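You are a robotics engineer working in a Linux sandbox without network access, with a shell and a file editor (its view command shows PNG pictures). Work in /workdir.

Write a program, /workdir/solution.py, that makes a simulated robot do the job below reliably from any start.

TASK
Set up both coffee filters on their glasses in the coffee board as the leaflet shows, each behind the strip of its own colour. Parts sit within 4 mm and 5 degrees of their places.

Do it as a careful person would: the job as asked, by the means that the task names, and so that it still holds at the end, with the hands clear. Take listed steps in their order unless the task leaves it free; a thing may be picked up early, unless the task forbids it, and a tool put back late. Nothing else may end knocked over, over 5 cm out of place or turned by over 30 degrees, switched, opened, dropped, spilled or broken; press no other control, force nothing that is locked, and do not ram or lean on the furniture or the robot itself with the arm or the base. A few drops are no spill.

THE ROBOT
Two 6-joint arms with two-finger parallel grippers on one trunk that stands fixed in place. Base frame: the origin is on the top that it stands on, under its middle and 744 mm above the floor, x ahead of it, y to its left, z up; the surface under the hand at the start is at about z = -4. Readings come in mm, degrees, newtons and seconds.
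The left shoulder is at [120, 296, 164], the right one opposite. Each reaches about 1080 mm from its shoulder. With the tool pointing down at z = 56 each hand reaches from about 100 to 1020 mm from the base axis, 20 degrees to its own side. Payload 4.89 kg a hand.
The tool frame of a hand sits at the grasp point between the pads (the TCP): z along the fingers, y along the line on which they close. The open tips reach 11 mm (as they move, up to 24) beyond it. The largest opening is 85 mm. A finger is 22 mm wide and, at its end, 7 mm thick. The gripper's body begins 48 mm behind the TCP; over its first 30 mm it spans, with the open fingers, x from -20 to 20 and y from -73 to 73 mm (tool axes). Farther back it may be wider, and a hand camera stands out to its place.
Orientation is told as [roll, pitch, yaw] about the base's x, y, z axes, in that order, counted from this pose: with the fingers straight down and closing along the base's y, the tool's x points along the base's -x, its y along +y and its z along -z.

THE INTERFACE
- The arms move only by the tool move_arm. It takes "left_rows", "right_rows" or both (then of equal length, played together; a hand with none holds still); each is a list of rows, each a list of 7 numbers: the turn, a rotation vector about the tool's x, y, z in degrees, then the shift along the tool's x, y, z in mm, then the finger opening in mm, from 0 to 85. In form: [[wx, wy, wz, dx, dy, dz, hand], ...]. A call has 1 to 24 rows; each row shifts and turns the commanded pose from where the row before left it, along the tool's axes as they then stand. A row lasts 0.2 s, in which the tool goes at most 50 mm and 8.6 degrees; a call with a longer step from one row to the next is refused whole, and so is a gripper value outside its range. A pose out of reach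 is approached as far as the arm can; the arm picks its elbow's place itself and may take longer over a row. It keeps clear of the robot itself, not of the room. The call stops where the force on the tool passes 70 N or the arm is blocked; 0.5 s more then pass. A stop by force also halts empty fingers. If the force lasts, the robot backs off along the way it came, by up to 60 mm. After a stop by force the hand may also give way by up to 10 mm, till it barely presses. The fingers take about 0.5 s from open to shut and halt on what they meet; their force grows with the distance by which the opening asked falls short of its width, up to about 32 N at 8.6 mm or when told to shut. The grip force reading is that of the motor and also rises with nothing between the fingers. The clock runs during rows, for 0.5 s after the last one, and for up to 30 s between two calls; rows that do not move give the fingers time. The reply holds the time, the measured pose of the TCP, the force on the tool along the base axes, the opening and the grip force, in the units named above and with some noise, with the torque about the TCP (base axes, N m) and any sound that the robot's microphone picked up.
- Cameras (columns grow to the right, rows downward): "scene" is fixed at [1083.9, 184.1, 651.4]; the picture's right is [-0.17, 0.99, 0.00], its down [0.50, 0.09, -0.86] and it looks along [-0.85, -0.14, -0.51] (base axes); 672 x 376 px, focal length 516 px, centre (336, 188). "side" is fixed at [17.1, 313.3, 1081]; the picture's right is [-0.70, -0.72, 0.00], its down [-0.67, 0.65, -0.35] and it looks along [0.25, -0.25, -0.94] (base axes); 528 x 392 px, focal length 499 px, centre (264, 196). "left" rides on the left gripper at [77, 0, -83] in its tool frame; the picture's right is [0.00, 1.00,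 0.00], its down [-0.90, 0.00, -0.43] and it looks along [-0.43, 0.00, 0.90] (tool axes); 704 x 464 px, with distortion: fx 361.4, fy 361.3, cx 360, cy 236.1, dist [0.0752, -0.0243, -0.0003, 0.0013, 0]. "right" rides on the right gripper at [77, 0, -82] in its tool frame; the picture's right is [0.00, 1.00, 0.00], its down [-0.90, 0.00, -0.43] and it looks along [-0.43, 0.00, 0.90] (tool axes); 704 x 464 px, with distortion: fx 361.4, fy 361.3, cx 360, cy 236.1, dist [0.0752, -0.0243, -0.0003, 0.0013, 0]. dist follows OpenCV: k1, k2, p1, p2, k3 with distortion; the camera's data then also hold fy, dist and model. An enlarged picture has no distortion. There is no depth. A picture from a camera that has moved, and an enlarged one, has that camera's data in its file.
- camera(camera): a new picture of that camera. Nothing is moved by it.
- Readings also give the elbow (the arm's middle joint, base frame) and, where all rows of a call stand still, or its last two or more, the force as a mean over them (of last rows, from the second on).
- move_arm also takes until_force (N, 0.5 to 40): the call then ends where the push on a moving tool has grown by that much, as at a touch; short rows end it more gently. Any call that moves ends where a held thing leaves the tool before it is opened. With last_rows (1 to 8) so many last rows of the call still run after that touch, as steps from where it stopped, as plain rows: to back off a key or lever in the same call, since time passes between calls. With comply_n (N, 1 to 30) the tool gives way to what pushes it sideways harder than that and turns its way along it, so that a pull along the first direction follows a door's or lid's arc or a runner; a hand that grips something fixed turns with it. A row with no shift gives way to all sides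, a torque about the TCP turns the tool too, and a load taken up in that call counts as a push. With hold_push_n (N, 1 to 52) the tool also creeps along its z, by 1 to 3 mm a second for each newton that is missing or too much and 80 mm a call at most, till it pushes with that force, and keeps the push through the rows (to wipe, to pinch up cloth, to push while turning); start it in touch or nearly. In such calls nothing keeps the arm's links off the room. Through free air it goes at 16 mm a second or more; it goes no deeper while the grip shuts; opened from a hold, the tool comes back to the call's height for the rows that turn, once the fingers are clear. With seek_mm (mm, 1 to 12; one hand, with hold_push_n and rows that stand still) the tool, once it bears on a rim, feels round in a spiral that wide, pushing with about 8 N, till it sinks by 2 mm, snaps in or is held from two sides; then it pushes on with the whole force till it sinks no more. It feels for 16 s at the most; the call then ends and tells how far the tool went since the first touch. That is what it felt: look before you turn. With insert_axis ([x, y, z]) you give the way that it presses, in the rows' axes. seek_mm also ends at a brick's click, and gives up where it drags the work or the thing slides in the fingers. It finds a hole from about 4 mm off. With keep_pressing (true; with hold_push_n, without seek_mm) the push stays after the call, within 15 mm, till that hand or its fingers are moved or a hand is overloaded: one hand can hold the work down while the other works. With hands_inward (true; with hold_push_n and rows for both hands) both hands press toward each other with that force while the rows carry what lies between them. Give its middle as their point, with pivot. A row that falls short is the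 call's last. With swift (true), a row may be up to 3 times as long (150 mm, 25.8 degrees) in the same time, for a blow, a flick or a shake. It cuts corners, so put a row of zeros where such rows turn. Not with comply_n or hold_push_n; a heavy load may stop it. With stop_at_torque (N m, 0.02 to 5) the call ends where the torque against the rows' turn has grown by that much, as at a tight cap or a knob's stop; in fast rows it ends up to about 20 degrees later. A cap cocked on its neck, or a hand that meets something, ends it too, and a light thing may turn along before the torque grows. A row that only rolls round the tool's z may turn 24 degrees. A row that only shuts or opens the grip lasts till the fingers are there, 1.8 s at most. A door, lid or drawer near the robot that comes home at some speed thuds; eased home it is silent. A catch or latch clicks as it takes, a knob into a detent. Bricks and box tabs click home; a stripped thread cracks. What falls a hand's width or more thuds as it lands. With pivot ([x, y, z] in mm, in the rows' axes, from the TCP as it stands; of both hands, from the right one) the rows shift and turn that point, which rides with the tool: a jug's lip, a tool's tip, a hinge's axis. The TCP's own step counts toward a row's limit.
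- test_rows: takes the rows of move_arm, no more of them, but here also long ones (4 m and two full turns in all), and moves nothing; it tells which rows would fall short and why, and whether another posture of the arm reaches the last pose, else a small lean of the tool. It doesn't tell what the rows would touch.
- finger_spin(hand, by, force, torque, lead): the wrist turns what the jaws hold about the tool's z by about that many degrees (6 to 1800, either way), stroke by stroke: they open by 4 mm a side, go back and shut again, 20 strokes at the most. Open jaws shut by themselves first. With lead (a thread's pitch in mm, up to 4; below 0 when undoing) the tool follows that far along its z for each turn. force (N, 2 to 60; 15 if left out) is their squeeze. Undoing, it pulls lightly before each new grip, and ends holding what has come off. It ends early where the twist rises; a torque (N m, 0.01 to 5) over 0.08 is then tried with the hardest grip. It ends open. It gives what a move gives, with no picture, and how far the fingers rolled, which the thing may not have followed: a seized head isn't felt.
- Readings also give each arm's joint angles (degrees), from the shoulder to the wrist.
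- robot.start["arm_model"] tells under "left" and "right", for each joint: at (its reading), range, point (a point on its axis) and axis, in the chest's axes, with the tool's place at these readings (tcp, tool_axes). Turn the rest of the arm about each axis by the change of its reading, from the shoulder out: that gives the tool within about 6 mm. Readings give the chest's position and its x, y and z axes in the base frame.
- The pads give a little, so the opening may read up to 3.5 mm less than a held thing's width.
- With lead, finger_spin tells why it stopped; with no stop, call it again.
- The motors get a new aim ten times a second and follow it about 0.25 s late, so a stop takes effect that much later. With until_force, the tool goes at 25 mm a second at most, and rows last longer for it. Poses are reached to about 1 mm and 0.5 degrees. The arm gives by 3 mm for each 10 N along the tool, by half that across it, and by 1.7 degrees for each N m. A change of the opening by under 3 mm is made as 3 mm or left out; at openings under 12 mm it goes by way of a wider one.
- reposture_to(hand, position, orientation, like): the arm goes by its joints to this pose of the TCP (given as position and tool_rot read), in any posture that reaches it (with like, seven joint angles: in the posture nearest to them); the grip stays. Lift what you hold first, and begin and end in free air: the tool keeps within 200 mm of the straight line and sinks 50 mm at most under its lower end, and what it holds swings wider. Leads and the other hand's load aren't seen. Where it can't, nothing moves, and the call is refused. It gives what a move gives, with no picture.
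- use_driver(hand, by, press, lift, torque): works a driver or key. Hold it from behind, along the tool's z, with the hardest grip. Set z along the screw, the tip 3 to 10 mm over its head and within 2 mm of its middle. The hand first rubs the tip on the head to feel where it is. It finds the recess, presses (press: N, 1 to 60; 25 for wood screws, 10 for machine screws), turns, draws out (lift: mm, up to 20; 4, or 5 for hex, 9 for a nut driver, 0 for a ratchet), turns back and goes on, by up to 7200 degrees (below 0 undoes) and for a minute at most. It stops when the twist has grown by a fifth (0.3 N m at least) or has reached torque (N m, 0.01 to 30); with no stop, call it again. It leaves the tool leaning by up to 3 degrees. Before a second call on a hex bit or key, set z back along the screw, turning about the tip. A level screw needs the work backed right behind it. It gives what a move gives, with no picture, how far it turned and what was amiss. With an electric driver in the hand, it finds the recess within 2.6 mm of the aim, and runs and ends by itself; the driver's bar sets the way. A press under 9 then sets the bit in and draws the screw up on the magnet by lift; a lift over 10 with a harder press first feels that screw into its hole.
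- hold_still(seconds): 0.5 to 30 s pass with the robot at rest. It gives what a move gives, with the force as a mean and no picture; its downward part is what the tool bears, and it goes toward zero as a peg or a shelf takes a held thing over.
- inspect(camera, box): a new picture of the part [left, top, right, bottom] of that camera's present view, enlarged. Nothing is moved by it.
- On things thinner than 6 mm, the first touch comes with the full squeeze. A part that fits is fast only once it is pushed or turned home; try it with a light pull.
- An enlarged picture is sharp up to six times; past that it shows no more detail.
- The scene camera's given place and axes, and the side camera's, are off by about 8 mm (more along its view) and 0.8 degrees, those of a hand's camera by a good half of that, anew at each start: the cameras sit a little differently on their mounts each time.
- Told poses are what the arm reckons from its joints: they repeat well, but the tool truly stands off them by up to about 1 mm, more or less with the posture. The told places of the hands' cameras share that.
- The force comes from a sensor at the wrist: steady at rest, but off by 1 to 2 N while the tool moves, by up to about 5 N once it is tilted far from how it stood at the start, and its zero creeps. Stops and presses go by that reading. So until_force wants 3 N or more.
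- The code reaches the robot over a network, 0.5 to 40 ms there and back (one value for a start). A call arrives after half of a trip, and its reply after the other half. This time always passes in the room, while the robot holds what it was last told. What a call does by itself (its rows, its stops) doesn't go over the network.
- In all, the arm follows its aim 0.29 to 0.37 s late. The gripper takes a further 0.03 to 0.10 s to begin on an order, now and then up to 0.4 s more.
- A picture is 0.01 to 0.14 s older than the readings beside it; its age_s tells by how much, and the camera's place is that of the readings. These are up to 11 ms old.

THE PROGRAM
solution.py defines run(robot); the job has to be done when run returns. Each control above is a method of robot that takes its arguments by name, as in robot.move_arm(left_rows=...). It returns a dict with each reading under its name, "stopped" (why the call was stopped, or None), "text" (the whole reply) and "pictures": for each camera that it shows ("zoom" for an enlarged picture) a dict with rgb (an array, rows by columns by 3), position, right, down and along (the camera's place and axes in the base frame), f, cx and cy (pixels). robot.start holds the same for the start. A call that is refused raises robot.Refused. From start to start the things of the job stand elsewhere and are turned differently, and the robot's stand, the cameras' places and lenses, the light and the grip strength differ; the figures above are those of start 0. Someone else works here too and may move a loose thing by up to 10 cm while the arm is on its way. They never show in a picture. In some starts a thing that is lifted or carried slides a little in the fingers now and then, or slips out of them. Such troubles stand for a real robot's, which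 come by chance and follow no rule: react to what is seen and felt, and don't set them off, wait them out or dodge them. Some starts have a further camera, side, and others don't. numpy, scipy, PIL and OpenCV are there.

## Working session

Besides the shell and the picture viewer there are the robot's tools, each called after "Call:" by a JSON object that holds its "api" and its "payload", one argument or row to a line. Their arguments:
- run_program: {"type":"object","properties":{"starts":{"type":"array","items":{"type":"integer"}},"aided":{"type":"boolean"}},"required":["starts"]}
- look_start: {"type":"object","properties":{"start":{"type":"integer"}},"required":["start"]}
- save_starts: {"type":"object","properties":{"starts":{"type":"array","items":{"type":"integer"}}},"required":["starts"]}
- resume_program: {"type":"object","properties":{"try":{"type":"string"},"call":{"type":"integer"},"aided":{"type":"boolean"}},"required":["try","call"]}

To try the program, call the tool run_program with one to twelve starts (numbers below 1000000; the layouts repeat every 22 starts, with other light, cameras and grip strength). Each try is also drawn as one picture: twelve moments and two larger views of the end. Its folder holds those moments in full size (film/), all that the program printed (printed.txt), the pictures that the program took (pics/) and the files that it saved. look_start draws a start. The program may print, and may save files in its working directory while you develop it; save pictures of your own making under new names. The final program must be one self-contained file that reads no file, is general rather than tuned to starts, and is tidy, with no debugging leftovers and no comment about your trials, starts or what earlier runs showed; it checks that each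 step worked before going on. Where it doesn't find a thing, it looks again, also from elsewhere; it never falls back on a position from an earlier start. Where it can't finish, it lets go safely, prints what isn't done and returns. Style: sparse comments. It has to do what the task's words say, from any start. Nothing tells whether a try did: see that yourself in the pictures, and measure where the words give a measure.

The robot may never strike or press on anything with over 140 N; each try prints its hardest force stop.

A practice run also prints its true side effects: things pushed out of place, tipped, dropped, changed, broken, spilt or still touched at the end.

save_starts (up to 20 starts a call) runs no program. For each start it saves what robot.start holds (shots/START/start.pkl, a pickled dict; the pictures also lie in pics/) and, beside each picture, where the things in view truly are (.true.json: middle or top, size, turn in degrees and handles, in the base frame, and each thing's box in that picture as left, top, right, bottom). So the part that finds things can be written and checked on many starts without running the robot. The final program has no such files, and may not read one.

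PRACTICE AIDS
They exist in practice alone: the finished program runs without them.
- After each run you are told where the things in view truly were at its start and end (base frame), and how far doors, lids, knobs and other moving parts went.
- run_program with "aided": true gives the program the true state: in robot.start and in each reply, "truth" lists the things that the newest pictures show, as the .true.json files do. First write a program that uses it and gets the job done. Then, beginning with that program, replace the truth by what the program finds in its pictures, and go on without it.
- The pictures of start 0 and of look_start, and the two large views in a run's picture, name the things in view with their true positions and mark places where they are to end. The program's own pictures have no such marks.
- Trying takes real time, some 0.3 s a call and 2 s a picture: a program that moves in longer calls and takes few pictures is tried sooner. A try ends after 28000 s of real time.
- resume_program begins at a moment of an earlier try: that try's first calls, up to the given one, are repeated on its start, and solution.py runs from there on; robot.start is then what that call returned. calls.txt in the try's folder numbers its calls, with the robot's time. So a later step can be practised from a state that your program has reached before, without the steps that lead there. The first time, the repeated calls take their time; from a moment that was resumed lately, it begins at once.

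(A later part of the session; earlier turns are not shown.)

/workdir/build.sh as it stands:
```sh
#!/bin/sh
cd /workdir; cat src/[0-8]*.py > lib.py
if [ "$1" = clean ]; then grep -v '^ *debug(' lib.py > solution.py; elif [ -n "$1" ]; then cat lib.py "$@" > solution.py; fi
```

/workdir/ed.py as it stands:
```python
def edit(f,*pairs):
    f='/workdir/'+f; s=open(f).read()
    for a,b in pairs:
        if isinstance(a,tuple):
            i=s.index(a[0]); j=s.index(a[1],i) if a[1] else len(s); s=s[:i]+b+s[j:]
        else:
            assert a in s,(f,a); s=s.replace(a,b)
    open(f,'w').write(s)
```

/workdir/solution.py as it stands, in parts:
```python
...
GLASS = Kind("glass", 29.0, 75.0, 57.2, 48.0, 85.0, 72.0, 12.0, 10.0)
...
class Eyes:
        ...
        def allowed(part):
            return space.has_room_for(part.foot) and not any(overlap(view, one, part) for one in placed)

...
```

```bash
cd /workdir && cat src/80_job.py
```

```text
# ---------------------------------------------------------------- the job

UPRIGHT_TILTS = (0, 10, -10, 20, -20, 30, -30, 40, -40)
LYING_TILTS = (-40, -50, 55, -60, 65, 75, -88, 88, -105, 105)


class Job:
    def __init__(self, robot):
        self.arms, self.space = Arms(robot), Space()
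        self.pilot = Pilot(self.arms, self.space)
        self.eyes = Eyes(self.arms, self.space)
        self.spots = grid(np.arange(-400, 900, 30), np.arange(-900, 900, 30), [30])
        self.interest = np.ones(len(self.spots))
        self.last_seen = None  # where a part went missing
        self.tried = []  # hands and grips that have not worked for the present part

    def run(self):
        self.get_bearings()
        for kind, colour in itertools.product(KINDS, self.space.stacks):
            self.set_up(kind, colour)
        for stack in self.space.stacks.values():
            self.confirm(stack)

    def undone(self):
        return [f"the {kind.name} of the {colour} filter"
                for colour, stack in self.space.stacks.items() for kind in KINDS[len(stack):]]

    # Finding things

    def get_bearings(self):
        space = self.space
        self.eyes.begin()
        if not self.search(lambda: space.board is not None, space.table[:3]):
            raise Trouble("the coffee board is not to be seen")
        space.unknown_height = GLASS.height + 15
        for hand in sorted(SIDES, key=lambda hand: length(self.arms.pose(hand)[:2] - space.board[:2])):
            self.calibrate(hand)
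            self.eyes.locate_leaflet()
        self.search(lambda: all(len(space.loose(kind, colour)) > (kind is GLASS)
                                for kind in KINDS for colour in space.stacks), space.board[:3])
        space.unknown_height = 0.0

    def search(self, found, middle, width=400.0):
        """Looks over the table, most keenly round the middle given, till found() holds."""
        for heights in ((330, 430), (220, 300)):
            for _ in range(12):
                if found() or not self.look_further(middle, width, heights):
                    break
            if found():
                return True
            self.interest[:] = 1
        return False

    def look_further(self, middle, width, heights):
        space, spots = self.space, self.spots
        worth = self.interest * (space.on_table(spots) > 15) * (space.to_things(spots, [*space.parts, "board"]) > 18)
        worth *= 0.1 + np.exp(-(length(spots - middle) / width) ** 2)
        spots, worth = spots[worth > 0.01], worth[worth > 0.01]
        choices = []
        for hand in SIDES:
            poses = spread_poses(hand, (270, 370, 480, 600, 720), heights, np.arange(-140, 141, 56), (0, 20))
            gains = np.concatenate([in_sight(some, spots) @ worth for some in np.array_split(poses, 30)])
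            gains /= 1 + travel(poses, self.arms.pose(hand)) / 2500
            order = np.argsort(-gains)[:500]
            order = order[(self.pilot.clearance(hand, poses[order]) > 12) & (gains[order] > 0.1)]
            choices += [(gains[k], hand, poses[k]) for k in order[:3]]
        for _, hand, pose in sorted(choices, key=lambda choice: -choice[0]):
            self.interest[in_sight(pose[None], self.spots)[0]] *= 0.5
            try:
                self.pilot.go(hand, pose)
            except NoWay:
                continue
            view = self.eyes.look(hand)
            around = self.spots[:, None] + 25 * heading(np.arange(0.0, 360, 90))
            self.interest[view.sees(around).all(1) & (unit(view.place - self.spots)[:, 2] > 0.78)] *= 0.05
            return True
        return False

    def calibrate(self, hand):
        """Shows the board to a hand's camera from several sides, which tells how the camera sits."""
        middle, used = self.space.board[:3] + BOARD[2] * UP, []
        for distance, angle, tilt in ((330, 22, 0), (210, 12, 25), (230, 18, -15), (240, 12, 0)):
            poses = sight_poses(middle, distance, grid(YAWS, [tilt]), angle)
            apart = np.min([abs(wrap(YAWS - yaw)) for yaw in used] + [0 * YAWS + 70], 0)
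            try:
                used.append(self.pilot.go_to_first(hand, self.pilot.best(hand, poses, -0.2 * apart))[3])
            except NoWay:
                continue
            self.eyes.look(hand)

    def find(self, kind, colour):
        space = self.space
        if not space.loose(kind, colour) or self.last_seen is not None:
            self.interest[:] = 1
            count, self.eyes.sought = len(space.loose(kind)), kind
            if self.last_seen is not None and count + sum(part.kind is kind for part in space.placed()) < 2:
                self.search(lambda: len(space.loose(kind)) > count, self.last_seen, 150.0)
            if not self.search(lambda: space.loose(kind, colour), space.board[:3]):
                raise Impasse(f"the {kind.name} of the {colour} filter is nowhere to be seen")
        self.eyes.sought, self.last_seen, space.unknown_height = None, None, 0.0
        return min(space.loose(kind, colour),
                   key=lambda part: (space.stands(part), length(part.foot - self.seat(colour)) - 1e3 * part.support))

    def lose(self, part):
        if part in self.space.parts:
            self.space.parts.remove(part)
            self.last_seen, self.space.unknown_height = part.foot, GLASS.height + 15

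    def bearer(self, colour):
        """What a filter's next part is to be centred on."""
        stack = self.space.stacks[colour]
        return stack[min(len(stack), KINDS.index(PRESS)) - 1] if stack else "board"

    def seat(self, colour):
        """Where the foot of a filter's next part belongs."""
        stack = self.space.stacks[colour]
        middle = self.bearer(colour).foot[:2] if stack else self.eyes.recess(colour)
        return np.r_[middle, self.space.level + KINDS[len(stack)].seat]

    def confirm(self, stack):
        """Makes sure that the top part of a filter is in its place, from several sides if need be."""
        part = stack[-1]
        hands = sorted(SIDES, key=lambda hand: length(self.arms.pose(hand)[:3] - part.foot))
        for hand, (distance, angle) in itertools.product(hands, ((240, 4), (290, 12))):
            if part in self.eyes.sighted:
                break
            with suppress(NoWay):
                poses = sight_poses(rim_of(part), distance, grid(YAWS, [0]), angle)
                self.pilot.go_to_first(hand, self.pilot.best(hand, poses))
                self.eyes.look(hand)
        if part not in self.eyes.sighted:
            self.lose(stack.pop())
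            raise Trouble(f"the {part.kind.name} is not in its place")

    # Handling

    def set_up(self, kind, colour):
        space, self.tried = self.space, []
        for _ in range(10):
            carried = bool(space.loads)
            try:
                if not carried:
                    self.fetch(kind, colour)
                for hand in list(space.loads):
                    self.place(hand, colour)
                    return
            except Trouble as trouble:
                print(f"The {kind.name} of the {colour} filter: {trouble}.")
                if isinstance(trouble, Bump):
                    space.bumps[trouble.hand].append(trouble.pose)
                    if len(space.bumps[trouble.hand]) > 2:
                        break
                self.recover(keep=not carried)
        raise Impasse(f"the {kind.name} of the {colour} filter could not be set up")

    def fetch(self, kind, colour):
        """Picks a part up; one that no grip would bring to its seat is only put on a better spot."""
        part = self.find(kind, colour)
        ways = self.grasps(part, self.seat(colour)) if part.upright else []
        hand = self.pick(part, ways or self.grasps(part))
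        if ways:
            self.eyes.check_load(hand)
        else:
            self.put_down(hand)

    def grasps(self, part, seat=None):
        """Ways to take a part so that it can be set on the seat: (hand, load, poses), best first."""
        kind, found = part.kind, []
        for tilt, hand in itertools.product(UPRIGHT_TILTS if part.upright else LYING_TILTS, SIDES):
            cost = abs(tilt) * (0.5 if tilt > 0 else 0.6) + (20 if kind is PRESS and abs(tilt) > 10 else 0)
            if len(found) > 3 and sorted(way[0] for way in found)[3] < cost - 25:
                continue
            load = as_held(kind, tilt)
            picks = places = unwound(hand, pick_poses(part, load, pick_turns(part, tilt)))
            rooms = ends = np.minimum(self.pilot.clearance(hand, picks, kind.opening, skip=(part, "table")).min(1), 25)
            if seat is not None and rooms.max() > -3:
                places = unwound(hand, place_poses(seat, load, grid(YAWS, [tilt])))
                under = [one for one in self.space.parts if length((one.foot - seat)[:2]) < 15]
                ends = np.minimum(self.pilot.clearance(hand, places, kind.release, skip=[part, *under]).min(1), 25)
            turning = abs(picks[:, None, 0, 3] - places[:, 0, 3]) + travel(picks[:, :1], self.arms.pose(hand)) / 4
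            costs = (cost - np.minimum.outer(rooms, ends) - 0.1 * np.add.outer(rooms, ends) + 0.01 * turning
                     + 0.004 * length(part.foot - shoulder(hand)) + 5)
            for _, grip in filter(lambda tried: tried[0] == hand, self.tried):
                costs += 12 * (travel(picks[:, -1:], grip) < 50)
            costs[np.minimum.outer(rooms, ends) < -3] = np.inf
            i, j = np.unravel_index(costs.argmin(), costs.shape)
            if costs[i, j] < np.inf:
                found.append((costs[i, j], hand, load, np.vstack([places[j], picks[i]])))
        return [way[1:] for way in sorted(found, key=lambda way: way[0])]

    def pick(self, part, ways):
        arms, kind = self.arms, part.kind
        for hand, load, poses in ways:
            self.tried.append((hand, poses[-1]))
            with suppress(NoWay):
                arms.fingers(hand, kind.opening)
                self.pilot.go(hand, raised(poses[-1], hover_height(kind)), poses)
                break
        else:
            self.lose(part)
            raise Trouble("neither hand gets at it")
        self.eyes.look(hand)
        way = pick_poses(part, load, poses[-1, 3:])
        if part in self.eyes.missed:
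            self.lose(part)
        if part not in self.space.parts or length(way[-1] - poses[-1]) > 5:
            raise Trouble("it is not where it was")
        if self.pilot.clearance(hand, way, kind.opening, skip=(part, "table")).min() < -6:
            raise Trouble("something is in the way")
        arms.settle(hand, raised(way[-1], kind.height - kind.grip + 12))
        if arms.feel(hand, way[-1], 6.0) and arms.pose(hand)[2] > way[-1, 2] + 1.5:
            raise Trouble("the fingers met something on the way down")
        seen = copy.copy(part)
        view = self.eyes.look(hand)
        if part not in self.space.parts or length(part.foot - seen.foot) > 3:
            raise Trouble("it is not between the fingers")
        load = self.eyes.imprint(hand, view, seen)
        if abs(arms.fingers(hand, max(kind.width - 10, 0)) - kind.width) > 3.5:
            raise Trouble("the fingers did not close on it")
        self.space.parts.remove(part)
        self.space.loads[hand] = load
        arms.follow(hand, [arms.pose(hand), raised(way[-1], 30)], 10)
        return hand

    def sight_seat(self, hand, colour):
        """Looks at the seat with the hand turned as it will set the part down; gives that yaw."""
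        load, bearer = self.space.loads[hand], self.bearer(colour)
        kind, turns = load.kind, grid(YAWS, [upright_tilt(load)])
        for distances in ((215, 250, 300), (280, 330), (400,), (230, 260)):
            seat, under = self.seat(colour), [*self.space.stacks[colour], "board"]
            rooms = self.pilot.clearance(hand, place_poses(seat, load, turns), kind.release, skip=under).min(1)
            usable = rooms > max(-4, min(rooms.max(), 20) - 12)
            views = grid(distances, (-24, 24) if kind in (PRESS, LID) else [0])
            sights = np.vstack([sight_poses(seat + kind.entry * UP, distance, turns[usable], 5, aside)
                                for distance, aside in views])
            extra = np.add.outer(0.1 * views[:, 0], -2 * np.minimum(rooms[usable], 20)).ravel()
            yaw = self.pilot.go_to_first(hand, self.pilot.best(hand, sights, extra) if usable.any() else [])[3]
            self.arms.rest(hand, 1)
            self.eyes.look(hand)
            if bearer in self.eyes.sighted and length(self.seat(colour) - seat) < 8:
                return yaw
        raise Trouble("its seat is not to be seen")

    def place(self, hand, colour):
        arms, space, stack = self.arms, self.space, self.space.stacks[colour]
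        yaw = self.sight_seat(hand, colour)
        seat, load = self.seat(colour), space.loads[hand]
        poses = place_poses(seat, load, [yaw, upright_tilt(load)])
        self.pilot.go(hand, poses[0], poses)
        foot = self.insert(hand, seat, yaw)
        stack.append(self.release(hand, foot))
        self.eyes.look(hand)
        self.confirm(stack)

    def insert(self, hand, seat, yaw):
        """Lowers the load into its seat. Where it lands on the rim, it tries again away from the side that touched."""
        arms, kind = self.arms, self.space.loads[hand].kind
        offsets = grid(spaced(4, 0.5), spaced(4, 0.5), [0])
        doubts = (length(offsets) / 1.5) ** 2
        for _ in range(7):
            load, offset = self.eyes.check_load(hand), offsets[doubts.argmin()]
            if abs(upright_tilt(load) - arms.pose(hand)[4]) > 8:
                raise Trouble("it has turned in the fingers")
            home = placing(load.foot, seat + offset, [yaw, upright_tilt(load)])
            arms.settle(hand, raised(home, kind.entry + 7))
            unloaded = arms.rest(hand)
            if not arms.feel(hand, raised(home, -6), step=2.5):
                raise Trouble("there is no seat under it")
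            high = arms.pose(hand)[2] - home[2]
            debug("  insert", hand, home[3:].round(), offset[:2], round(high, 1))
            if high < min(0.45 * kind.entry, 4):
                return seat + offset
            arms.follow(hand, [arms.pose(hand), raised(home, high - 1.8)])
            force, torque = arms.rest(hand) - unloaded
            touch = np.cross(UP, 1000 * torque - np.cross(seat + offset - home[:3], force)) / max(force[2], 3.0)
            debug("  blocked", force.round(1), touch[:2].round())
            doubts += 50 * (length(offsets - offset) < 1.1) + 0.4 * unit(offsets - offset) @ touch
            arms.follow(hand, [arms.pose(hand), raised(home, max(high, kind.entry) + 9)])
        raise Trouble("it does not go home")

    def release(self, hand, foot, axis=UP):
        arms, load = self.arms, self.space.loads.pop(hand)
        part = Part(load.kind, foot, load.colour, axis)
        self.space.parts.append(part)
        arms.fingers(hand, part.kind.release)
        arms.follow(hand, [arms.pose(hand), raised(arms.pose(hand), hover_height(part.kind))], 15)
        arms.fingers(hand, 85)
        return part

    def free_spots(self, near):
        """Roomy places on the table, the best first."""
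        space = self.space
        spots = self.spots * [1, 1, 0] + (space.level + 5) * UP
        room = np.minimum(space.to_things(spots), space.on_table(spots) - 40)
        merits = np.minimum(room, 90) - 0.06 * length(spots - near) - 0.06 * length(spots - space.board[:3])
        order = np.argsort(-merits)
        return spots[order[room[order] > 50]] - 5 * UP

    def put_down(self, hand):
        """Stands the load on a free spot. If the grip does not allow that, lays it there with room to right it."""
        arms, load = self.arms, self.space.loads[hand]
        kind, tilt = load.kind, upright_tilt(load)
        lean = np.sign(tilt) * LYING if kind in ROLLERS and not -65 < tilt < 80 else 0.0
        turns = grid(YAWS, [np.clip(tilt - lean, -45, 60)])
        for spot in self.free_spots(arms.pose(hand)[:3])[:90:2] + bool(lean) * WALLS[kind][0] * UP:
            ways = unwound(hand, place_poses(spot, load, turns))
            rooms = self.pilot.clearance(hand, ways, kind.release, skip=("table",)).min(1)
            if lean:
                later = place_poses(spot, as_held(kind, lean / 2), grid(YAWS, [-lean / 2]))
                rooms = np.minimum(rooms, self.pilot.clearance(hand, later, 85, skip=("table",)).min(1))
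            if rooms.max() > 5:
                way = ways[(np.minimum(rooms, 20) - 0.01 * travel(ways[:, 0], arms.pose(hand))).argmax()]
                with suppress(NoWay):
                    self.pilot.go(hand, way[0], way)
                    arms.feel(hand, raised(way[-1], -8))
                    self.release(hand, spot, tool_axes(way[-1]) @ load.axis if lean else UP)
                    self.eyes.look(hand)
                    return
        raise Trouble("there is no room to put it down")

    def recover(self, keep):
        """Lifts the hands off the work and notes a lost load; one that is still held is kept or put down."""
        arms, space = self.arms, self.space
        for hand in SIDES:
            with suppress(Trouble):
                here, load = arms.pose(hand), space.loads.get(hand)
                if load:
                    arms.rest(hand, 5)
                    if arms.gap(hand) < load.kind.width - 5:
                        del space.loads[hand]
                        self.last_seen, space.unknown_height = here[:3], GLASS.height + 15
                if hand not in space.loads:
                    arms.fingers(hand, min(85, arms.gap(hand) + 20))
                if space.clearance(hand, here, arms.gap(hand), space.loads.get(hand))[0, 2] < 12:
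                    arms.follow(hand, [here, raised(here, max(45, space.level + 125 - here[2]))], 15)
                if hand in space.loads and not keep:
                    self.put_down(hand)

    def withdraw(self):
        """Lets go of what is still held and takes both hands well clear."""
        for _ in range(2):
            self.recover(keep=False)
        for hand in SIDES:
            here = self.arms.pose(hand)
            poses = here + grid(spaced(100, 50), spaced(100, 50), [max(340 - here[2], 0)], [0], [-here[4]])
            with suppress(Trouble):
                self.pilot.go_to_first(hand, self.pilot.best(hand, poses))


def run(robot):
    job = Job(robot)
    try:
        job.run()
    except (Trouble, Impasse) as trouble:
        print(f"Stopped: {trouble}. Not done: {', '.join(job.undone())}.")
    job.withdraw()
```

```bash
cd /workdir && cat src/10_head.py src/53_lying.py src/65_eyes.py
```

```text
"""Sets up two coffee filters on their glasses in the coffee board.

Lengths are in mm and angles in degrees, in the base frame. A pose of a hand is
(x, y, z, yaw, tilt), with the tilt taken about the line on which the fingers close.
"""
import copy
import itertools
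from contextlib import suppress
from dataclasses import dataclass, field
from functools import cached_property

import cv2
import numpy as np
from scipy import ndimage, optimize
from scipy.spatial.transform import Rotation

UP = np.array([0.0, 0.0, 1.0])
SIDES = {"left": 1, "right": -1}

BOARD = np.array([125.0, 55.0, 22.0])  # half length, half width, height
RECESS_X, RECESS_RADIUS = 65.0, 27.0
STRIP_Y, STRIP = -43.0, np.array([28.0, 6.0])
LEAFLET = np.array([210.0, 193.0, 265.0])  # half width, depth of its foot, height
LEAFLET_LEAN = np.radians(30)


@dataclass(frozen=True)
class Kind:
    name: str
    radius: float
    height: float
    width: float  # between the pads
    grip: float  # height of the fingertips over the part's foot
    opening: float  # of the fingers on the way in
    release: float  # and on the way out
    seat: float  # height of the foot over the table in the finished filter
    entry: float  # how far it sinks into the part below


GLASS = Kind("glass", 29.0, 75.0, 57.2, 48.0, 85.0, 72.0, 12.0, 10.0)
PLATE = Kind("plate", 40.0, 21.0, 79.6, 4.0, 85.0, 85.0, 78.0, 9.0)
CHAMBER = Kind("chamber", 27.5, 55.0, 53.6, 32.0, 80.0, 68.0, 90.0, 9.0)
PRESS = Kind("press", 23.0, 32.0, 11.5, 24.0, 40.0, 14.5, 108.0, 37.0)
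LID = Kind("lid", 29.5, 27.0, 16.0, 15.0, 40.0, 30.0, 139.0, 6.0)
KINDS = (GLASS, PLATE, CHAMBER, PRESS, LID)  # in the leaflet's order


@dataclass(eq=False)
class Part:
    kind: Kind
    foot: np.ndarray
    colour: str = ""
    axis: np.ndarray = field(default_factory=UP.copy)
    support: float = 0.0  # the share of its outline that a picture bore out

    @property
    def upright(self):
        return self.axis[2] > 0.99

    @property
    def middle(self):
        return self.foot + self.kind.height / 2 * self.axis


class Trouble(Exception):
    """A step did not work."""


class NoWay(Trouble):
    """An arm cannot get somewhere; it has not moved."""


class Bump(Trouble):
    """An arm has met something in this pose, and has backed off."""

    def __init__(self, hand, pose):
        super().__init__(f"the {hand} arm met something")
        self.hand, self.pose = hand, pose


class Impasse(Exception):
    """The job cannot go on."""


def wrap(angle):
    return (angle + 180) % 360 - 180


def length(vectors):
    return np.sqrt(np.sum(np.square(vectors), axis=-1))


def unit(vectors):
    return vectors / np.maximum(length(vectors), 1e-9)[..., None]


def heading(angle):
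    angle = np.radians(angle)
    return np.stack([np.cos(angle), np.sin(angle), 0 * angle], -1)


def bearing(vector):
    return np.degrees(np.arctan2(vector[..., 1], vector[..., 0]))


def grid(*axes):
    return np.stack(np.meshgrid(*axes, indexing="ij"), -1).reshape(-1, len(axes)).astype(float)


def spaced(reach, step):
    return np.arange(-round(reach / step), round(reach / step) + 1) * step


def from_frame(frame, points):
    """Points given in an upright frame (x, y, z, yaw), in the base frame."""
    frame, points = np.asarray(frame, float), np.asarray(points, float)
    yaw = frame[..., 3]
    return (frame[..., :3] + points[..., :1] * heading(yaw) + points[..., 1:2] * heading(yaw + 90)
            + points[..., 2:] * UP)


def into_frame(frame, points):
    return (points - frame[:3]) @ np.stack([heading(frame[3]), heading(frame[3] + 90), UP], -1)


# Parts that may land on their side, with the height of the ring that tells their two ends apart.
ROLLERS = {GLASS: 12.0, CHAMBER: 40.0}
LYING = 87.5  # how far their axis then leans


def lying_match(view, kind, middles, axes):
    """For many poses of a part on its side: how well its tint fills the silhouette, how well glints run along it,
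    and how much plainer its ring is at the one end than at the other."""
    middles, axes = middles[:, None], axes[:, None]
    limb = unit(np.cross(axes, view.place - middles))
    toward, high = np.cross(limb, axes), np.sum((view.place - middles) * axes, -1, keepdims=True)

    def surface(heights, angles, grown=0.0, facing=1.0):
        height, angle = grid(heights, np.radians(angles)).T[..., None]
        radial = np.sin(angle) * limb + np.cos(angle) * facing * toward
        radius = np.interp(height, WALLS[kind][1::2], WALLS[kind][::2]) + grown
        return middles + (height - kind.height / 2) * axes + radius * radial, np.cross(axes, radial)

    def border(grown):
        half = kind.height / 2
        ends = [surface([half + end * (half + grown)], spaced(60, 12), 0, np.sign(half - end * high))[0] for end in (-1, 1)]
        walls = surface(half + spaced(half - 6, 4), (-90, 90), grown)[0]
        return view.tone(np.concatenate([walls, *ends], 1))

    def edges(points, tangents):
        return edge_match(view, (points, tangents, np.ones(points.shape[:2])), 1.6)

    top = surface(np.linspace(8, kind.height - 8, 4), spaced(50, 10))[0]
    inside, outside = (np.hstack([border(2 * way), border(5 * way)]) for way in (-1, 1))
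    table = np.median(outside, 1)
    body, inner, outer = (np.clip(length((tones - table[:, None])[..., :2]) / 0.05 - 0.3, 0, 1).mean(1)
                          for tones in (view.tone(top), inside, outside))
    ring, plain = (edges(*surface(height + spaced(3, 1.5), spaced(70, 10), -1))[0]
                   for height in (ROLLERS[kind], kind.height - ROLLERS[kind]))
    return np.array([(body * inner - outer) * (length(table[:, :2]) < 0.18), edges(top, axes)[1],
                     (ring - plain) / (ring + plain + 0.004)])


def fit_lying(view, kind, middle, reach):
    """Fits a part on its side within reach of a guess at its middle."""
    def posed(places):
        return middle + places * [1, 1, 0], unit(heading(places[:, 2]) + UP / np.tan(np.radians(LYING)))

    def score(places):
        return [1, 0.5, 0.2] @ lying_match(view, kind, *posed(places))

    guesses = grid(spaced(reach, 5), spaced(reach, 5), np.arange(0, 360, 15))
    best, _ = max((climb(score, guess, [2.5, 2.5, 6], 4) for guess in guesses[np.argsort(-score(guesses))[:4]]),
                  key=lambda pair: pair[1])
    (centre,), (axis,) = posed(best[None])
    filled, glints, _ = lying_match(view, kind, centre[None], axis[None])[:, 0]
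    colour = "" if kind is GLASS else colour_of(ring_tones(view, centre, (8, 16), 0))
    return Part(kind, centre - kind.height / 2 * axis, colour, axis, filled * (glints > 0.08))


def find_lying(view, kind, level, allowed):
    """The best sign that a picture gives of a part of this kind on its side, as a list of one or none."""
    offsets = spaced(view.place[2] - level, 4)
    cells = grid(view.place[0] + offsets, view.place[1] + offsets, [level + kind.radius - 1.5])
    cells = cells.reshape(len(offsets), -1, 3)
    hues = ndimage.gaussian_filter(view.tone(cells)[..., :2], (1, 1, 0))
    tint = np.minimum(length(hues - ndimage.grey_opening(hues, (23, 23, 1))) / 0.06, 1) * view.sees(cells)
    blob = ndimage.gaussian_filter(tint, 4) - 0.5 * ndimage.gaussian_filter(tint, 10)
    found = [fit_lying(view, kind, middle, 20) for middle in cells[(blob > 0.35) & (blob == ndimage.maximum_filter(blob, 7))]
             if allowed(middle)]
    found = [part for part in found if part.support > 0.5 and allowed(part.middle)]
    return sorted(found, key=lambda part: part.support)[-1:]


# ---------------------------------------------------------------- looking

class Eyes:
    """Keeps the space up to date with what the cameras show."""

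    def __init__(self, arms, space):
        self.arms, self.space, self.survey = arms, space, Survey()
        self.cameras, self.recesses, self.spots, self.imprints, self.views = {}, {}, {}, {}, []
        self.sought = None  # the kind of a part that is lost
        self.sighted, self.missed = [], []  # what the latest picture showed, and what it should have shown

    def view(self, camera, picture):
        arms = self.arms
        hulls = robot_hulls({hand: arms.pose(hand) for hand in SIDES}, {hand: arms.gap(hand) for hand in SIDES}, camera)
        for hand, load in self.space.loads.items():
            place, axes = arms.frame(hand)
            hulls.append(place + part_spheres(load)[:, :3] @ axes.T)
        return View(picture, self.survey.mounts.get(camera, np.zeros(7)), hulls)

    def picture(self, hand):
        return self.view(hand, self.arms.robot.camera(camera=hand)["pictures"][hand])

    def begin(self):
        space = self.space
        views = {camera: self.view(camera, picture) for camera, picture in self.arms.reading["pictures"].items()}
        self.views = [view.bare() for view in views.values()]
        space.table, space.table_half = find_table(self.views, space.level)
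        space.set_walls()
        for hand in SIDES:
            view, (place, axes) = views.get(hand) or self.picture(hand), self.arms.frame(hand)
            self.cameras[hand] = (view.told_place - place) @ axes, axes.T @ view.told_axes
            self.study(hand, view)

    def look(self, hand):
        view = self.picture(hand)
        if len(self.views) < 12:
            self.views.append(view.bare())
        self.study(hand, view)
        return view

    def study(self, hand, view):
        space, count = self.space, len(self.survey.sightings)
        self.sighted, self.missed = [], []
        self.watch_board(hand, view)
        if space.board is not None and space.leaflet is None:
            self.locate_leaflet()
            space.set_walls()
        self.watch_parts(hand, view)
        self.watch_fallen(view)
        if self.sighted:
            self.update(len(self.survey.sightings) - count)

    def update(self, fresh):
        space, spots = self.space, self.survey.adjust(fresh)
        for part in space.parts:
            part.foot = np.r_[spots.get(part, part.foot[:2]), part.foot[2] - space.level + self.survey.level]
        space.level = self.survey.level
        if space.board is not None:
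            a, b = spots[-RECESS_X], spots[RECESS_X]
            space.board = np.r_[(a + b) / 2, space.level, bearing(b - a)]
        self.spots = spots

    def locate_leaflet(self):
        self.space.leaflet = find_leaflet(self.views, self.space.board)

    def recess(self, colour):
        return self.spots[self.recesses[colour]]

    def watch_board(self, hand, view):
        space, support = self.space, 0.0
        tops = grid([-RECESS_X, RECESS_X], [0], [BOARD[2]])
        if space.board is not None and view.sees(from_frame(space.board, tops)).any():
            frame, support = fit_board(view, space.board, 10)
        guess = find_board(view, space.level) if support < 0.6 else None
        if guess is not None:
            elsewhere, better = fit_board(view, guess, 12)
            if better > max(0.6, support + 0.15) and read_strips(view, elsewhere):
                frame, support, self.recesses = elsewhere, better, read_strips(view, elsewhere)
                self.move_board(frame)
        if support > 0.45:
            self.sighted.append("board")
            for top, point in zip(tops, from_frame(frame, tops)):
                if view.sees(point) or top[0] not in self.survey.marks:
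                    self.survey.add(top[0], hand, view, point, BOARD[2], 0.005)

    def move_board(self, frame):
        space = self.space
        for key in (*self.recesses.values(), *space.placed()):
            self.survey.marks.pop(key, None)
        for part in space.placed():
            part.foot[:2] = from_frame(frame, into_frame(space.board, part.foot))[:2]
        space.board = frame

    def watch_parts(self, hand, view):
        space, placed = self.space, self.space.placed()

        def note(part, seen):
            part.support = max(part.support, seen.support)
            self.sighted.append(part)
            self.survey.add(part, hand, view, rim_of(seen), rim_of(part)[2] - space.level, 0.025)

        def allowed(part):
            return space.has_room_for(part.foot) and not any(overlap(view, one, part) for one in placed)

        strangers = []
        for seen in find_parts(view, space.level, allowed):
            same = [part for part in space.loose(seen.kind) if space.stands(part) and length(part.foot - seen.foot) < 40]
            if not same:
                same.append(Part(seen.kind, np.r_[seen.foot[:2], space.level]))
                strangers += same
            same[0].colour = seen.colour
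            note(same[0], seen)
        for part in space.exposed():
            # From straight above, a chamber's rim is lost among the circles of the plate under it.
            hazy = part.kind is CHAMBER and part in placed and unit(view.place - rim_of(part))[2] > 0.96
            if part not in self.sighted and in_view(view, part) > 0.55 and not hazy:
                seen = fit_part(view, part.kind, part.foot, 3.0)
                if seen.support > 0.5:
                    note(part, seen)
                else:
                    self.missed.append(part)
        moved = [part for new in strangers for part in space.loose(new.kind, new.colour)
                 if part in self.missed and length(part.foot - new.foot) < 130]
        space.parts[:] = [part for part in space.parts if part not in moved] + strangers
        space.weed(self.missed)

    def watch_fallen(self, view):
        """Follows parts that lie on their side, and looks for a lost one on its side or on top of the board."""
        space, kind = self.space, self.sought

        def plain(middle):
            return view.sees(middle + 30 * COMPASS).mean() > 0.8 and 140 < length(view.place - middle) < 520

        def apart(middle):
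            ray = unit(view.place - middle)
            return all(length(np.cross(part.middle - middle, ray)) > part.kind.radius + 15 for part in space.parts)

        for part in space.parts:
            if not part.upright and plain(part.middle):
                seen = fit_lying(view, part.kind, part.middle, 15)
                if seen.support > 0.4:
                    part.foot, part.axis = seen.foot, seen.axis
                elif seen.support < 0.25:
                    self.missed.append(part)
        if kind is not None and space.board is not None:
            top = space.level + BOARD[2]
            for part in find_parts(view, top, lambda part: part.kind is kind and apart(part.middle)
                                   and to_box(part.foot, space.board, BOARD) < 1):
                part.foot[2] = top
                space.parts.append(part)
        if kind in ROLLERS:
            space.parts += find_lying(view, kind, space.level, lambda middle: plain(middle) and apart(middle)
                                      and space.has_room_for(middle - kind.radius * UP))

    def imprint(self, hand, view, part):
        """Remembers how a part looks between the open fingers, and gives it in the tool's frame."""
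        camera_place, camera_axes = self.cameras[hand]
        axes = view.told_axes @ camera_axes.T
        load = Part(part.kind, camera_place + (part.foot - view.told_place) @ axes, part.colour, part.axis @ axes)
        self.imprints[hand] = Imprint(view.from_tool(*self.cameras[hand]), load)
        return load

    def check_load(self, hand):
        """Measures how the held part lies in the fingers."""
        load, likeness = self.imprints[hand].follow(self.picture(hand).from_tool(*self.cameras[hand]))
        if likeness < 0.4:
            raise Trouble("it is not to be seen in the fingers")
        self.space.loads[hand] = load
        return load
```

```bash
cd /workdir && cat src/60_space.py src/70_arms.py src/75_grasp.py src/78_pilot.py
```

```text
# ---------------------------------------------------------------- keeping clear

def to_capsules(points, capsules):
    a, b, radii = (np.array(column, float) for column in zip(*capsules))
    along = b - a
    squares = np.sum(along * along, 1)
    reach = points @ along.T - np.sum(a * along, 1)
    t = np.clip(reach / squares, 0, 1)
    to_ends = np.sum(points * points, -1)[..., None] - 2 * points @ a.T + np.sum(a * a, 1)
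    return (np.sqrt(np.maximum(to_ends - 2 * t * reach + t * t * squares, 0)) - radii).min(-1)


def to_box(points, frame, half):
    beyond = abs(into_frame(frame, points)) - half
    return length(np.maximum(beyond, 0)) + np.minimum(beyond.max(-1), 0)


def to_posts(points, posts):
    """Distance to upright cylinders (x, y, top, radius)."""
    x, y, top, radius = np.array(posts).T
    out = np.hypot(points[..., :1] - x, points[..., 1:2] - y) - radius
    over = points[..., 2:] - top
    return (np.hypot(np.maximum(out, 0), np.maximum(over, 0)) + np.minimum(np.maximum(out, over), 0)).min(-1)


def part_spheres(part):
    """Spheres on the outline of a part, in the frame that the part is given in."""
    kind, turn = part.kind, Rotation.align_vectors([part.axis], [UP])[0]
    ring = (kind.radius - 3) * heading(np.arange(0.0, 360, 45))
    heights = (4,) if kind in (PRESS, LID) else np.linspace(4, kind.height - 4, 3)
    centres = part.foot + turn.apply(np.vstack([ring + height * UP for height in heights]))
    return np.c_[centres, np.full(len(centres), 4.0)]


def arm_spheres(hand, poses, gap, load=None):
    """Centres (pose, sphere, xyz), radii and names of the spheres that fill an arm; its links; its joints' slack."""
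    links, slack = solve_arm(hand, poses)
    centres, radii, names = [], [], []
    for name, (a, b, radius) in links.items():
        count = 9 if name.endswith("arm") else 4
        centres.append(np.linspace(a, b, count, axis=1))
        radii += [radius] * count
        names += [name.split()[0]] * count
    spheres = hand_spheres(gap) if load is None else np.vstack([hand_spheres(gap), part_spheres(load)])
    centres.append(poses[:, None, :3] + spheres[:, :3] @ tool_axes(poses).transpose(0, 2, 1))
    names += ["gripper" if radius > 11 else "finger" for radius in spheres[:, 3]]
    return np.concatenate(centres, 1), np.r_[radii, spheres[:, 3]], np.array(names), links, slack


def travel(a, b):
    return length((b - a) * [1, 1, 1, 1.5, 4])


def unwound(hand, poses):
    """The same poses with the yaw counted the way round that the wrist can turn."""
    poses = np.array(poses, float)
    outward = bearing(poses[..., :3] - TOOL_LENGTH * tool_axes(poses)[..., 2] - shoulder(hand)) + 20 * SIDES[hand]
    poses[..., 3] = outward + wrap(poses[..., 3] - outward)
    return poses


class Space:
    """What is known of the room, and how an arm gets through it."""

    def __init__(self):
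        self.level = 0.0
        self.walls, self.parts = [], []
        self.bumps = {hand: [] for hand in SIDES}  # poses in which an arm met something
        self.stacks = {"silver": [], "gold": []}
        self.loads = {}  # the part that a hand holds, in its tool's frame
        self.table = self.table_half = self.board = self.leaflet = None
        self.unknown_height = LEAFLET[2] + 20  # of whatever has not been seen yet
        self.random = np.random.default_rng(0)

    def placed(self):
        return sum(self.stacks.values(), [])

    def loose(self, kind, colour=None):
        return [part for part in self.parts
                if part.kind is kind and part not in self.placed() and (colour is None or part.colour in ("", colour))]

    def stands(self, part):
        return part.upright and part.foot[2] < self.level + 5

    def weed(self, missed):
        """Of two parts in one spot, forgets the one that the pictures bear out less."""
        def trust(part):
            return part in self.placed(), part not in missed, part.support

        for one, another in itertools.combinations(sorted(self.parts, key=trust), 2):
            clash = length((one.middle - another.middle)[:2]) < 0.5 * (one.kind.radius + another.kind.radius)
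            if clash and one in self.loose(one.kind):
                self.parts.remove(one)

    def exposed(self):
        """The upright parts whose rims nothing covers."""
        covered = [below for stack in self.stacks.values() for k, below in enumerate(stack)
                   if any(above.kind is not PRESS for above in stack[k + 1:])]
        return [part for part in self.parts if part.upright and part not in covered]

    def set_walls(self):
        """The table's end on the reader's left stands against a wall; till the board tells which, both may."""
        ends = [(heading(self.table[3] + 90 * k), self.table_half[k % 2]) for k in range(4)]
        if self.board is None:
            ends = sorted(ends, key=lambda end: -end[1])[:2]
        else:
            ends = [min(ends, key=lambda end: end[0] @ heading(self.board[3]))]
        self.walls = [(normal, normal @ self.table[:3] + half) for normal, half in ends]

    def on_table(self, points):
        """How far points lie inside the table's edges."""
        return (self.table_half - abs(into_frame(self.table, points)[..., :2])).min(-1)

    def to_leaflet(self, points):
        middle = np.r_[from_frame(self.leaflet, LEAFLET * [0, 0.5, 0.5]), self.leaflet[3]]
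        before = into_frame(self.leaflet, points) @ [0, -np.cos(LEAFLET_LEAN), np.sin(LEAFLET_LEAN)]
        return np.maximum(to_box(points, middle, LEAFLET * [1, 0.5, 0.5]), before)

    def has_room_for(self, spots):
        """Whether a part could stand on the table at these spots, the other parts left aside."""
        posts = [POLE_FOOT] + [np.r_[shoulder(hand), 76] for hand in SIDES]
        free = (self.on_table(spots) > -30) & (to_posts(spots, posts) > 5)
        if self.board is not None:
            free &= (to_box(spots, self.board, BOARD) > 8) & (self.to_leaflet(spots + 30 * UP) > -10)
        return free

    def to_things(self, points, skip=()):
        """Distance to all that stands on the table, less the margin that each thing is given."""
        posts = [POLE_FOOT + [0, 0, 4, 4]]
        for part in self.parts:
            if part not in skip:
                spheres = part_spheres(part)
                middle = spheres[:, :2].mean(0)
                top = max(spheres[:, 2].max() + 4, part.foot[2] + part.kind.height * part.axis[2])
                posts.append(np.r_[middle, top + 3, length(spheres[:, :2] - middle).max() + 6])
        room = [to_posts(points, posts), to_box(points, *POLE_BRACKET) - 6]
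        room += [to_box(points, np.r_[shoulder(hand)[:2], 0, 0], FOOTPLATE) - 2 for hand in SIDES]
        if self.board is not None and "board" not in skip:
            room.append(to_box(points, self.board, BOARD) - 3)
        if self.leaflet is not None:
            room.append(self.to_leaflet(points) - 10)
        return np.min(room, 0)

    def clearance(self, hand, poses, gap, load=None, idle=None, skip=()):
        """For each pose, the room left beyond the margins: to walls, to the table's surroundings, to things on
        the table, to the robot and to the joints' limits. idle is the pose of the other hand."""
        poses = np.atleast_2d(poses)
        if len(poses) > 200:
            return np.concatenate([self.clearance(hand, poses[i:i + 200], gap, load, idle, skip)
                                   for i in range(0, len(poses), 200)])
        centres, radii, names, links, slack = arm_spheres(hand, poses, gap, load)
        padded = radii + np.where(names == "finger", 8.0, 22.0)
        to_wall = np.min([offset - centres @ normal for normal, offset in self.walls], 0)
        walls = np.min([(to_wall - radii).min(1) - 20] + [travel(poses, bump) - 70 for bump in self.bumps[hand]], 0)
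        capsules = fixed_capsules()[-len(POLE):] + ([] if idle is None else arm_capsules(other(hand), idle))
        robot = [(to_capsules(centres, capsules) - padded).min(1)]

        outer = np.isin(names, ("wrist", "gripper", "finger"))
        centres, radii, padded, names = centres[:, outer], radii[outer], padded[outer], names[outer]
        # Furniture lines the wall, so near it the hands stay over the table.
        fence = self.on_table(centres) + np.clip(to_wall[:, outer] - 650, 110, 320) - radii
        over = centres[..., 2] - self.level - self.unknown_height - 4 + 1e3 * ("table" in skip) * (names == "finger")
        things = np.minimum(self.to_things(centres, skip), over) - radii - 28 * (names == "wrist")
        robot.append((to_capsules(centres, fixed_capsules()) - padded).min(1))
        for name in ("shoulder", "upper arm", "forearm"):
            a, b, radius = links[name]
            along, offsets = (b - a)[:, None], centres - a[:, None]
            t = np.clip(np.sum(offsets * along, -1) / np.sum(along * along, -1), 0, 1)
            room = length(offsets - t[..., None] * along) - radius - padded
            robot.append(room[:, (names != "wrist") | (name != "forearm")].min(1))
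        return np.stack([walls, fence.min(1), things.min(1), np.min(robot, 0), 3 * slack], -1)

    def route(self, hand, start, goal, gap, load=None, idle=None):
        """Poses between which straight moves lead from start to goal."""
        start, goal = unwound(hand, [start, goal])
        at_start, at_goal = self.clearance(hand, [start, goal], gap, load, idle) - 1.5
        for wanted, slope in ((14.0, 0.1), (3.0, 0.01)):
            def free(a, b):
                poses = np.linspace(a, b, int(travel(a, b) / 12) + 2)
                for some in (poses[len(poses) // 8::max(1, len(poses) // 4)], poses):
                    need = np.minimum(at_start + slope * travel(some, start)[:, None],
                                      at_goal + slope * travel(some, goal)[:, None])
                    if (self.clearance(hand, some, gap, load, idle) < np.minimum(need, wanted)).any():
                        return False
                return True

            path = self.plain_route(start, goal, free) or self.grown_route(hand, start, goal, free)
            if path:
                return path
        raise NoWay(f"the {hand} arm finds no clear way")

    @staticmethod
    def plain_route(start, goal, free):
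        """Straight, or up, across and down."""
        if free(start, goal):
            return [start, goal]
        for rise in (0, 25, 55, 90, 140, 200):
            a, b = start.copy(), goal.copy()
            a[2] = b[2] = max(start[2], goal[2]) + rise
            if free(a, b) and free(start, a) and free(b, goal):
                return [start, a, b, goal]
        return None

    def grown_route(self, hand, start, goal, free):
        """Grows a random tree from each end till they meet, then cuts the corners."""
        trees = [[[start]], [[goal]]]

        def grow(tree, aim, limit):
            branch = tree[int(travel(np.array([b[-1] for b in tree]), aim).argmin())]
            tip = branch[-1] + (aim - branch[-1]) * min(1.0, limit / (travel(branch[-1], aim) + 1e-6))
            if not free(branch[-1], tip):
                return None
            tree.append(branch + [tip])
            return tree[-1]

        for k in range(700):
            if k % 4 < 2:
                near = trees[k % 2][self.random.integers(len(trees[k % 2]))][-1]
                aim = near + self.random.normal([0, 0, 40, 0, 0], [50, 50, 40, 15, 6]) * self.random.uniform(0.3, 2)
            else:
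                out, swing, z, roll, tilt = self.random.uniform([200, -140, 150, -140, -40], [700, 140, 600, 140, 40])
                aim = np.r_[shoulder(hand)[:2] + out * heading(swing)[:2], z, swing + roll, tilt]
            branch = grow(trees[k % 2], aim, 150)
            link = branch and grow(trees[1 - k % 2], branch[-1], np.inf)
            if link:
                path = branch + link[-2::-1]
                path = path[::-1] if k % 2 else path
                short = [0]
                while short[-1] < len(path) - 1:
                    short.append(next((j for j in range(len(path) - 1, short[-1] + 1, -1)
                                       if free(path[short[-1]], path[j])), short[-1] + 1))
                return [path[j] for j in short]
        return None


# ---------------------------------------------------------------- moving

class Arms:
    """The robot's controls, in terms of poses."""

    def __init__(self, robot):
        self.robot, self.reading = robot, robot.start
        self.orders = {hand: min(85.0, self.gap(hand)) for hand in SIDES}

    def gap(self, hand):
        return float(self.reading[f"{hand}_finger_gap"])

    def frame(self, hand):
        turn = Rotation.from_euler("xyz", self.reading[f"{hand}_tool_rot"], degrees=True)
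        return np.array(self.reading[f"{hand}_position"], float), turn.as_matrix() * [-1, 1, -1]

    def pose(self, hand):
        _, tilt, yaw = self.reading[f"{hand}_tool_rot"]
        return unwound(hand, np.r_[self.reading[f"{hand}_position"], yaw, tilt])

    def rows(self, hand, poses):
        place, axes = self.frame(hand)
        rows = []
        for pose in poses:
            turn = Rotation.from_matrix(axes.T @ tool_axes(pose)).as_rotvec(degrees=True)
            rows.append(np.r_[turn, (pose[:3] - place) @ axes, self.orders[hand]].tolist())
            place, axes = pose[:3], tool_axes(pose)
        return rows

    def play(self, hand, rows, **options):
        """Runs rows and tells why they were stopped, if they were."""
        self.reading = self.robot.move_arm(**{f"{hand}_rows": rows}, **options)
        if "left the tool" in (self.reading["stopped"] or ""):
            raise Trouble("it slipped out of the fingers")
        return self.reading["stopped"]

    def rest(self, hand, rows=3):
        """Holds a hand still; gives the force and the torque on it."""
        self.play(hand, [[0.0] * 6 + [self.orders[hand]]] * rows)
        return np.array([self.reading[f"{hand}_wrist_force"], self.reading[f"{hand}_ft_torque"]], float)

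    def reaches(self, hand, path):
        """Asks the controller whether it can follow a path that begins at the present pose."""
        path = np.array(path)
        marks = np.linspace(0, len(path) - 1, 24 // (len(path) - 1) * (len(path) - 1) + 1)[1:]
        poses = np.stack([np.interp(marks, np.arange(len(path)), column) for column in path.T], -1)
        return "fall short" not in self.robot.test_rows(**{f"{hand}_rows": self.rows(hand, poses)})["text"]

    def follow(self, hand, path, step=40.0):
        """Moves along a path, easing in and out of each leg."""
        calls = [[]]
        for a, b in zip(path, path[1:]):
            steps = max(length(b[:3] - a[:3]) / step, length(b[3:] - a[3:]) / 7.2)
            pieces = int(np.ceil(steps / 21))
            for piece in range(pieces):
                count = int(np.ceil(steps / pieces)) + (2 if steps > 0.4 else 0)
                speeds = np.minimum(1, np.minimum(np.arange(count), np.arange(count)[::-1]) / 2 + 0.25)
                leg = list(a + (b - a) * ((piece + np.cumsum(speeds) / speeds.sum()) / pieces)[:, None])
                if len(calls[-1]) + count > 24:
                    calls.append([])
                calls[-1] += leg
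        for poses in filter(None, calls):
            way = np.array([self.pose(hand), *poses])
            if self.play(hand, self.rows(hand, poses)):
                here = self.pose(hand)
                self.play(hand, self.rows(hand, np.linspace(here, way[max(travel(way, here).argmin() - 2, 0)], 12)))
                raise Bump(hand, here)

    def settle(self, hand, pose):
        """Takes out what is left of the error after a move."""
        for _ in range(3):
            row = self.rows(hand, [pose])[0]
            if length(row[:3]) < 0.25 and length(row[3:6]) < 0.3:
                break
            self.follow(hand, [self.pose(hand), unwound(hand, pose)])
        if length((self.pose(hand) - pose)[:3]) > 2:
            raise Trouble(f"the {hand} arm falls short")

    def feel(self, hand, pose, force=4.0, step=4.0):
        """Moves slowly toward a pose; tells whether a touch ended the move."""
        while True:
            here = self.pose(hand)
            count = int(length(pose[:3] - here[:3]) / step) + 1
            poses = np.linspace(here, unwound(hand, pose), count + 1)[1:25]
            if self.play(hand, self.rows(hand, poses), until_force=force):
                return True
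            if count <= 24:
                return False

    def fingers(self, hand, gap):
        if gap != self.orders[hand]:
            self.orders[hand] = float(gap)
            self.rest(hand)
        return self.gap(hand)


# ---------------------------------------------------------------- choosing poses

YAWS = np.arange(-180.0, 180.0, 10.0)


def raised(poses, height):
    return poses + np.multiply.outer(height, [0, 0, 1, 0, 0])


def placing(in_tool, point, turns):
    """The poses, one for each (yaw, tilt), that bring a point of the tool's frame to a point of the room."""
    poses = np.zeros(np.shape(turns)[:-1] + (5,))
    poses[..., 3:] = turns
    poses[..., :3] = point - tool_axes(poses) @ in_tool
    return poses


def as_held(kind, tilt):
    """An upright part in the tool's frame, when it is gripped at this tilt."""
    axes = tool_axes(np.array([0, 0, 0, 0, tilt], float))
    lean = np.radians(abs(tilt))
    back = min(kind.height - kind.grip, 20.0) / 2
    pinch = max(kind.grip + back, 3 + back * np.cos(lean) + 11 * np.sin(lean) + (10 if kind is LID else 0))
    return Part(kind, (tip_reach(kind.width) - back) * UP - pinch * UP @ axes, axis=UP @ axes)


def upright_tilt(load):
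    """The tilt at which a hand holds its load upright."""
    return np.degrees(np.arctan2(load.axis[0], -load.axis[2]))


def pick_turns(part, tilt):
    """The (yaw, tilt) pairs at which a hand may grip a part that is to hang upright at this tilt."""
    if part.upright:
        return grid(YAWS, [tilt])
    return grid([bearing(-np.sign(tilt) * part.axis)], [tilt - np.sign(tilt) * LYING])


def hover_height(kind):
    """From the grip up to where the fingertips clear every loose part."""
    return GLASS.height + 25 - kind.grip


def pick_poses(part, load, turns):
    """(pose, stage) arrays from the hover down to the grip."""
    grips = placing(load.foot, part.foot, turns)
    return np.stack([raised(grips, share * hover_height(part.kind)) for share in (1, 0.7, 0.4, 0.2, 0)], -2)


def place_poses(seat, load, turns):
    """(pose, stage) arrays from the hover down to the seat."""
    homes = placing(load.foot, seat, turns)
    return np.stack([raised(homes, height) for height in (load.kind.entry + 30, load.kind.entry, 0)], -2)


def sight_poses(point, distance, turns, angle=12.0, aside=0.0):
    """Poses from which the hand's camera sees a point, so far toward the fingers and so far to the side."""
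    ray = unit(np.tan(np.radians([-angle, aside, 45])))
    return placing(CAMERA_PLACE + distance * ray, point, turns)


def spread_poses(hand, reaches, heights, rolls, tilts=(0,)):
    """Poses all round an arm's base."""
    out, swing, z, roll, tilt = grid(reaches, np.arange(-160, 161, 16), heights, rolls, tilts).T
    return unwound(hand, np.c_[(shoulder(hand) + out[:, None] * heading(swing))[:, :2], z, swing + roll, tilt])


def in_sight(poses, points):
    """(pose, point) array: which points the hand's camera would see well, from above."""
    axes = tool_axes(poses)
    rays = unit(points - (poses[:, :3] + axes @ CAMERA_PLACE)[:, None])
    x, y, z = np.moveaxis(rays @ axes, -1, 0)
    return (rays[..., 2] < -0.78) & (x < 0.02 * z) & (x > -0.52 * z) & (abs(y) < 0.72 * z)


class Pilot:
    """Takes a hand to a pose by a clear way, with the other arm out of it."""

    def __init__(self, arms, space):
        self.arms, self.space = arms, space

    def clearance(self, hand, poses, gap=None, load=None, skip=()):
        """The room at poses of any shape, the other arm left aside."""
        gap = self.arms.gap(hand) if gap is None else gap
        room = self.space.clearance(hand, poses.reshape(-1, 5), gap, load or self.space.loads.get(hand), skip=skip)
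        return room.min(1).reshape(poses.shape[:-1])

    def route(self, hand, goal, idle):
        return self.space.route(hand, self.arms.pose(hand), goal, self.arms.gap(hand), self.space.loads.get(hand), idle)

    def drive(self, hand, goal, then=()):
        path = self.route(hand, goal, self.arms.pose(other(hand)))
        if not self.arms.reaches(hand, path + [unwound(hand, pose) for pose in then[-1:]]):
            raise NoWay(f"the {hand} arm does not reach {goal[:3].round()}")
        self.arms.follow(hand, path, 30.0 if hand in self.space.loads else 42.0)

    def go(self, hand, goal, then=()):
        """then: poses that are to follow, for which room is made as well."""
        path = self.route(hand, goal, None)
        way = np.vstack([np.linspace(a, b, int(travel(a, b) / 70) + 2) for a, b in zip(path, path[1:])])
        self.make_way(hand, np.array([path[0], goal, *then]), way)
        self.drive(hand, goal, then)

    def go_to_first(self, hand, goals):
        for goal in goals[:4]:
            with suppress(NoWay):
                self.go(hand, goal)
                return goal
        raise NoWay(f"the {hand} arm gets to none of the poses that would do")

    def make_way(self, hand, stops, way):
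        idle = other(hand)
        centres, radii, *_ = arm_spheres(hand, np.vstack([stops, way]), 85.0, self.space.loads.get(hand))
        centres, radii = centres[:, radii > 7], radii[radii > 7]

        def merit(pose):
            room = (to_capsules(centres, arm_capsules(idle, pose)) - radii).min(1)
            return min(room[:len(stops)].min(), 70) + 0.3 * np.clip(room.min(), 0, 70)

        here = self.arms.pose(idle)
        present = merit(here)
        if present > 75:
            return
        poses = spread_poses(idle, (330, 430, 540, 680), (330, 470, 600), (20 * SIDES[idle],))
        poses = poses[self.clearance(idle, poses) > 8]
        aside = np.minimum(length(poses[:, :2] - way[len(way) // 2, :2]), 600)
        merits = np.array([merit(pose) for pose in poses])
        order = np.argsort(0.004 * travel(poses, here) - 0.02 * aside - merits)
        for k in order[merits[order] > present + 3][:4]:
            with suppress(NoWay):
                self.drive(idle, poses[k])
                return

    def best(self, hand, poses, extra=0.0, least=3.0):
        """The poses that are clear, the roomiest and nearest first."""
        poses = unwound(hand, poses)
        room = self.clearance(hand, poses)
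        order = np.argsort(0.02 * travel(poses, self.arms.pose(hand)) - np.minimum(room, 20) + extra)
        return poses[order[room[order] > least]]
```

```bash
cd /workdir && python - <<'E'
from ed import edit
edit('src/53_lying.py',("part.support > 0.5 and allowed(part.middle)]","part.support > (0.5 if kind is GLASS else 0.58) and allowed(part.middle)]"))
E
./build.sh clean && python -c "import solution" && wc -l solution.py
```

```text
1871 solution.py
```

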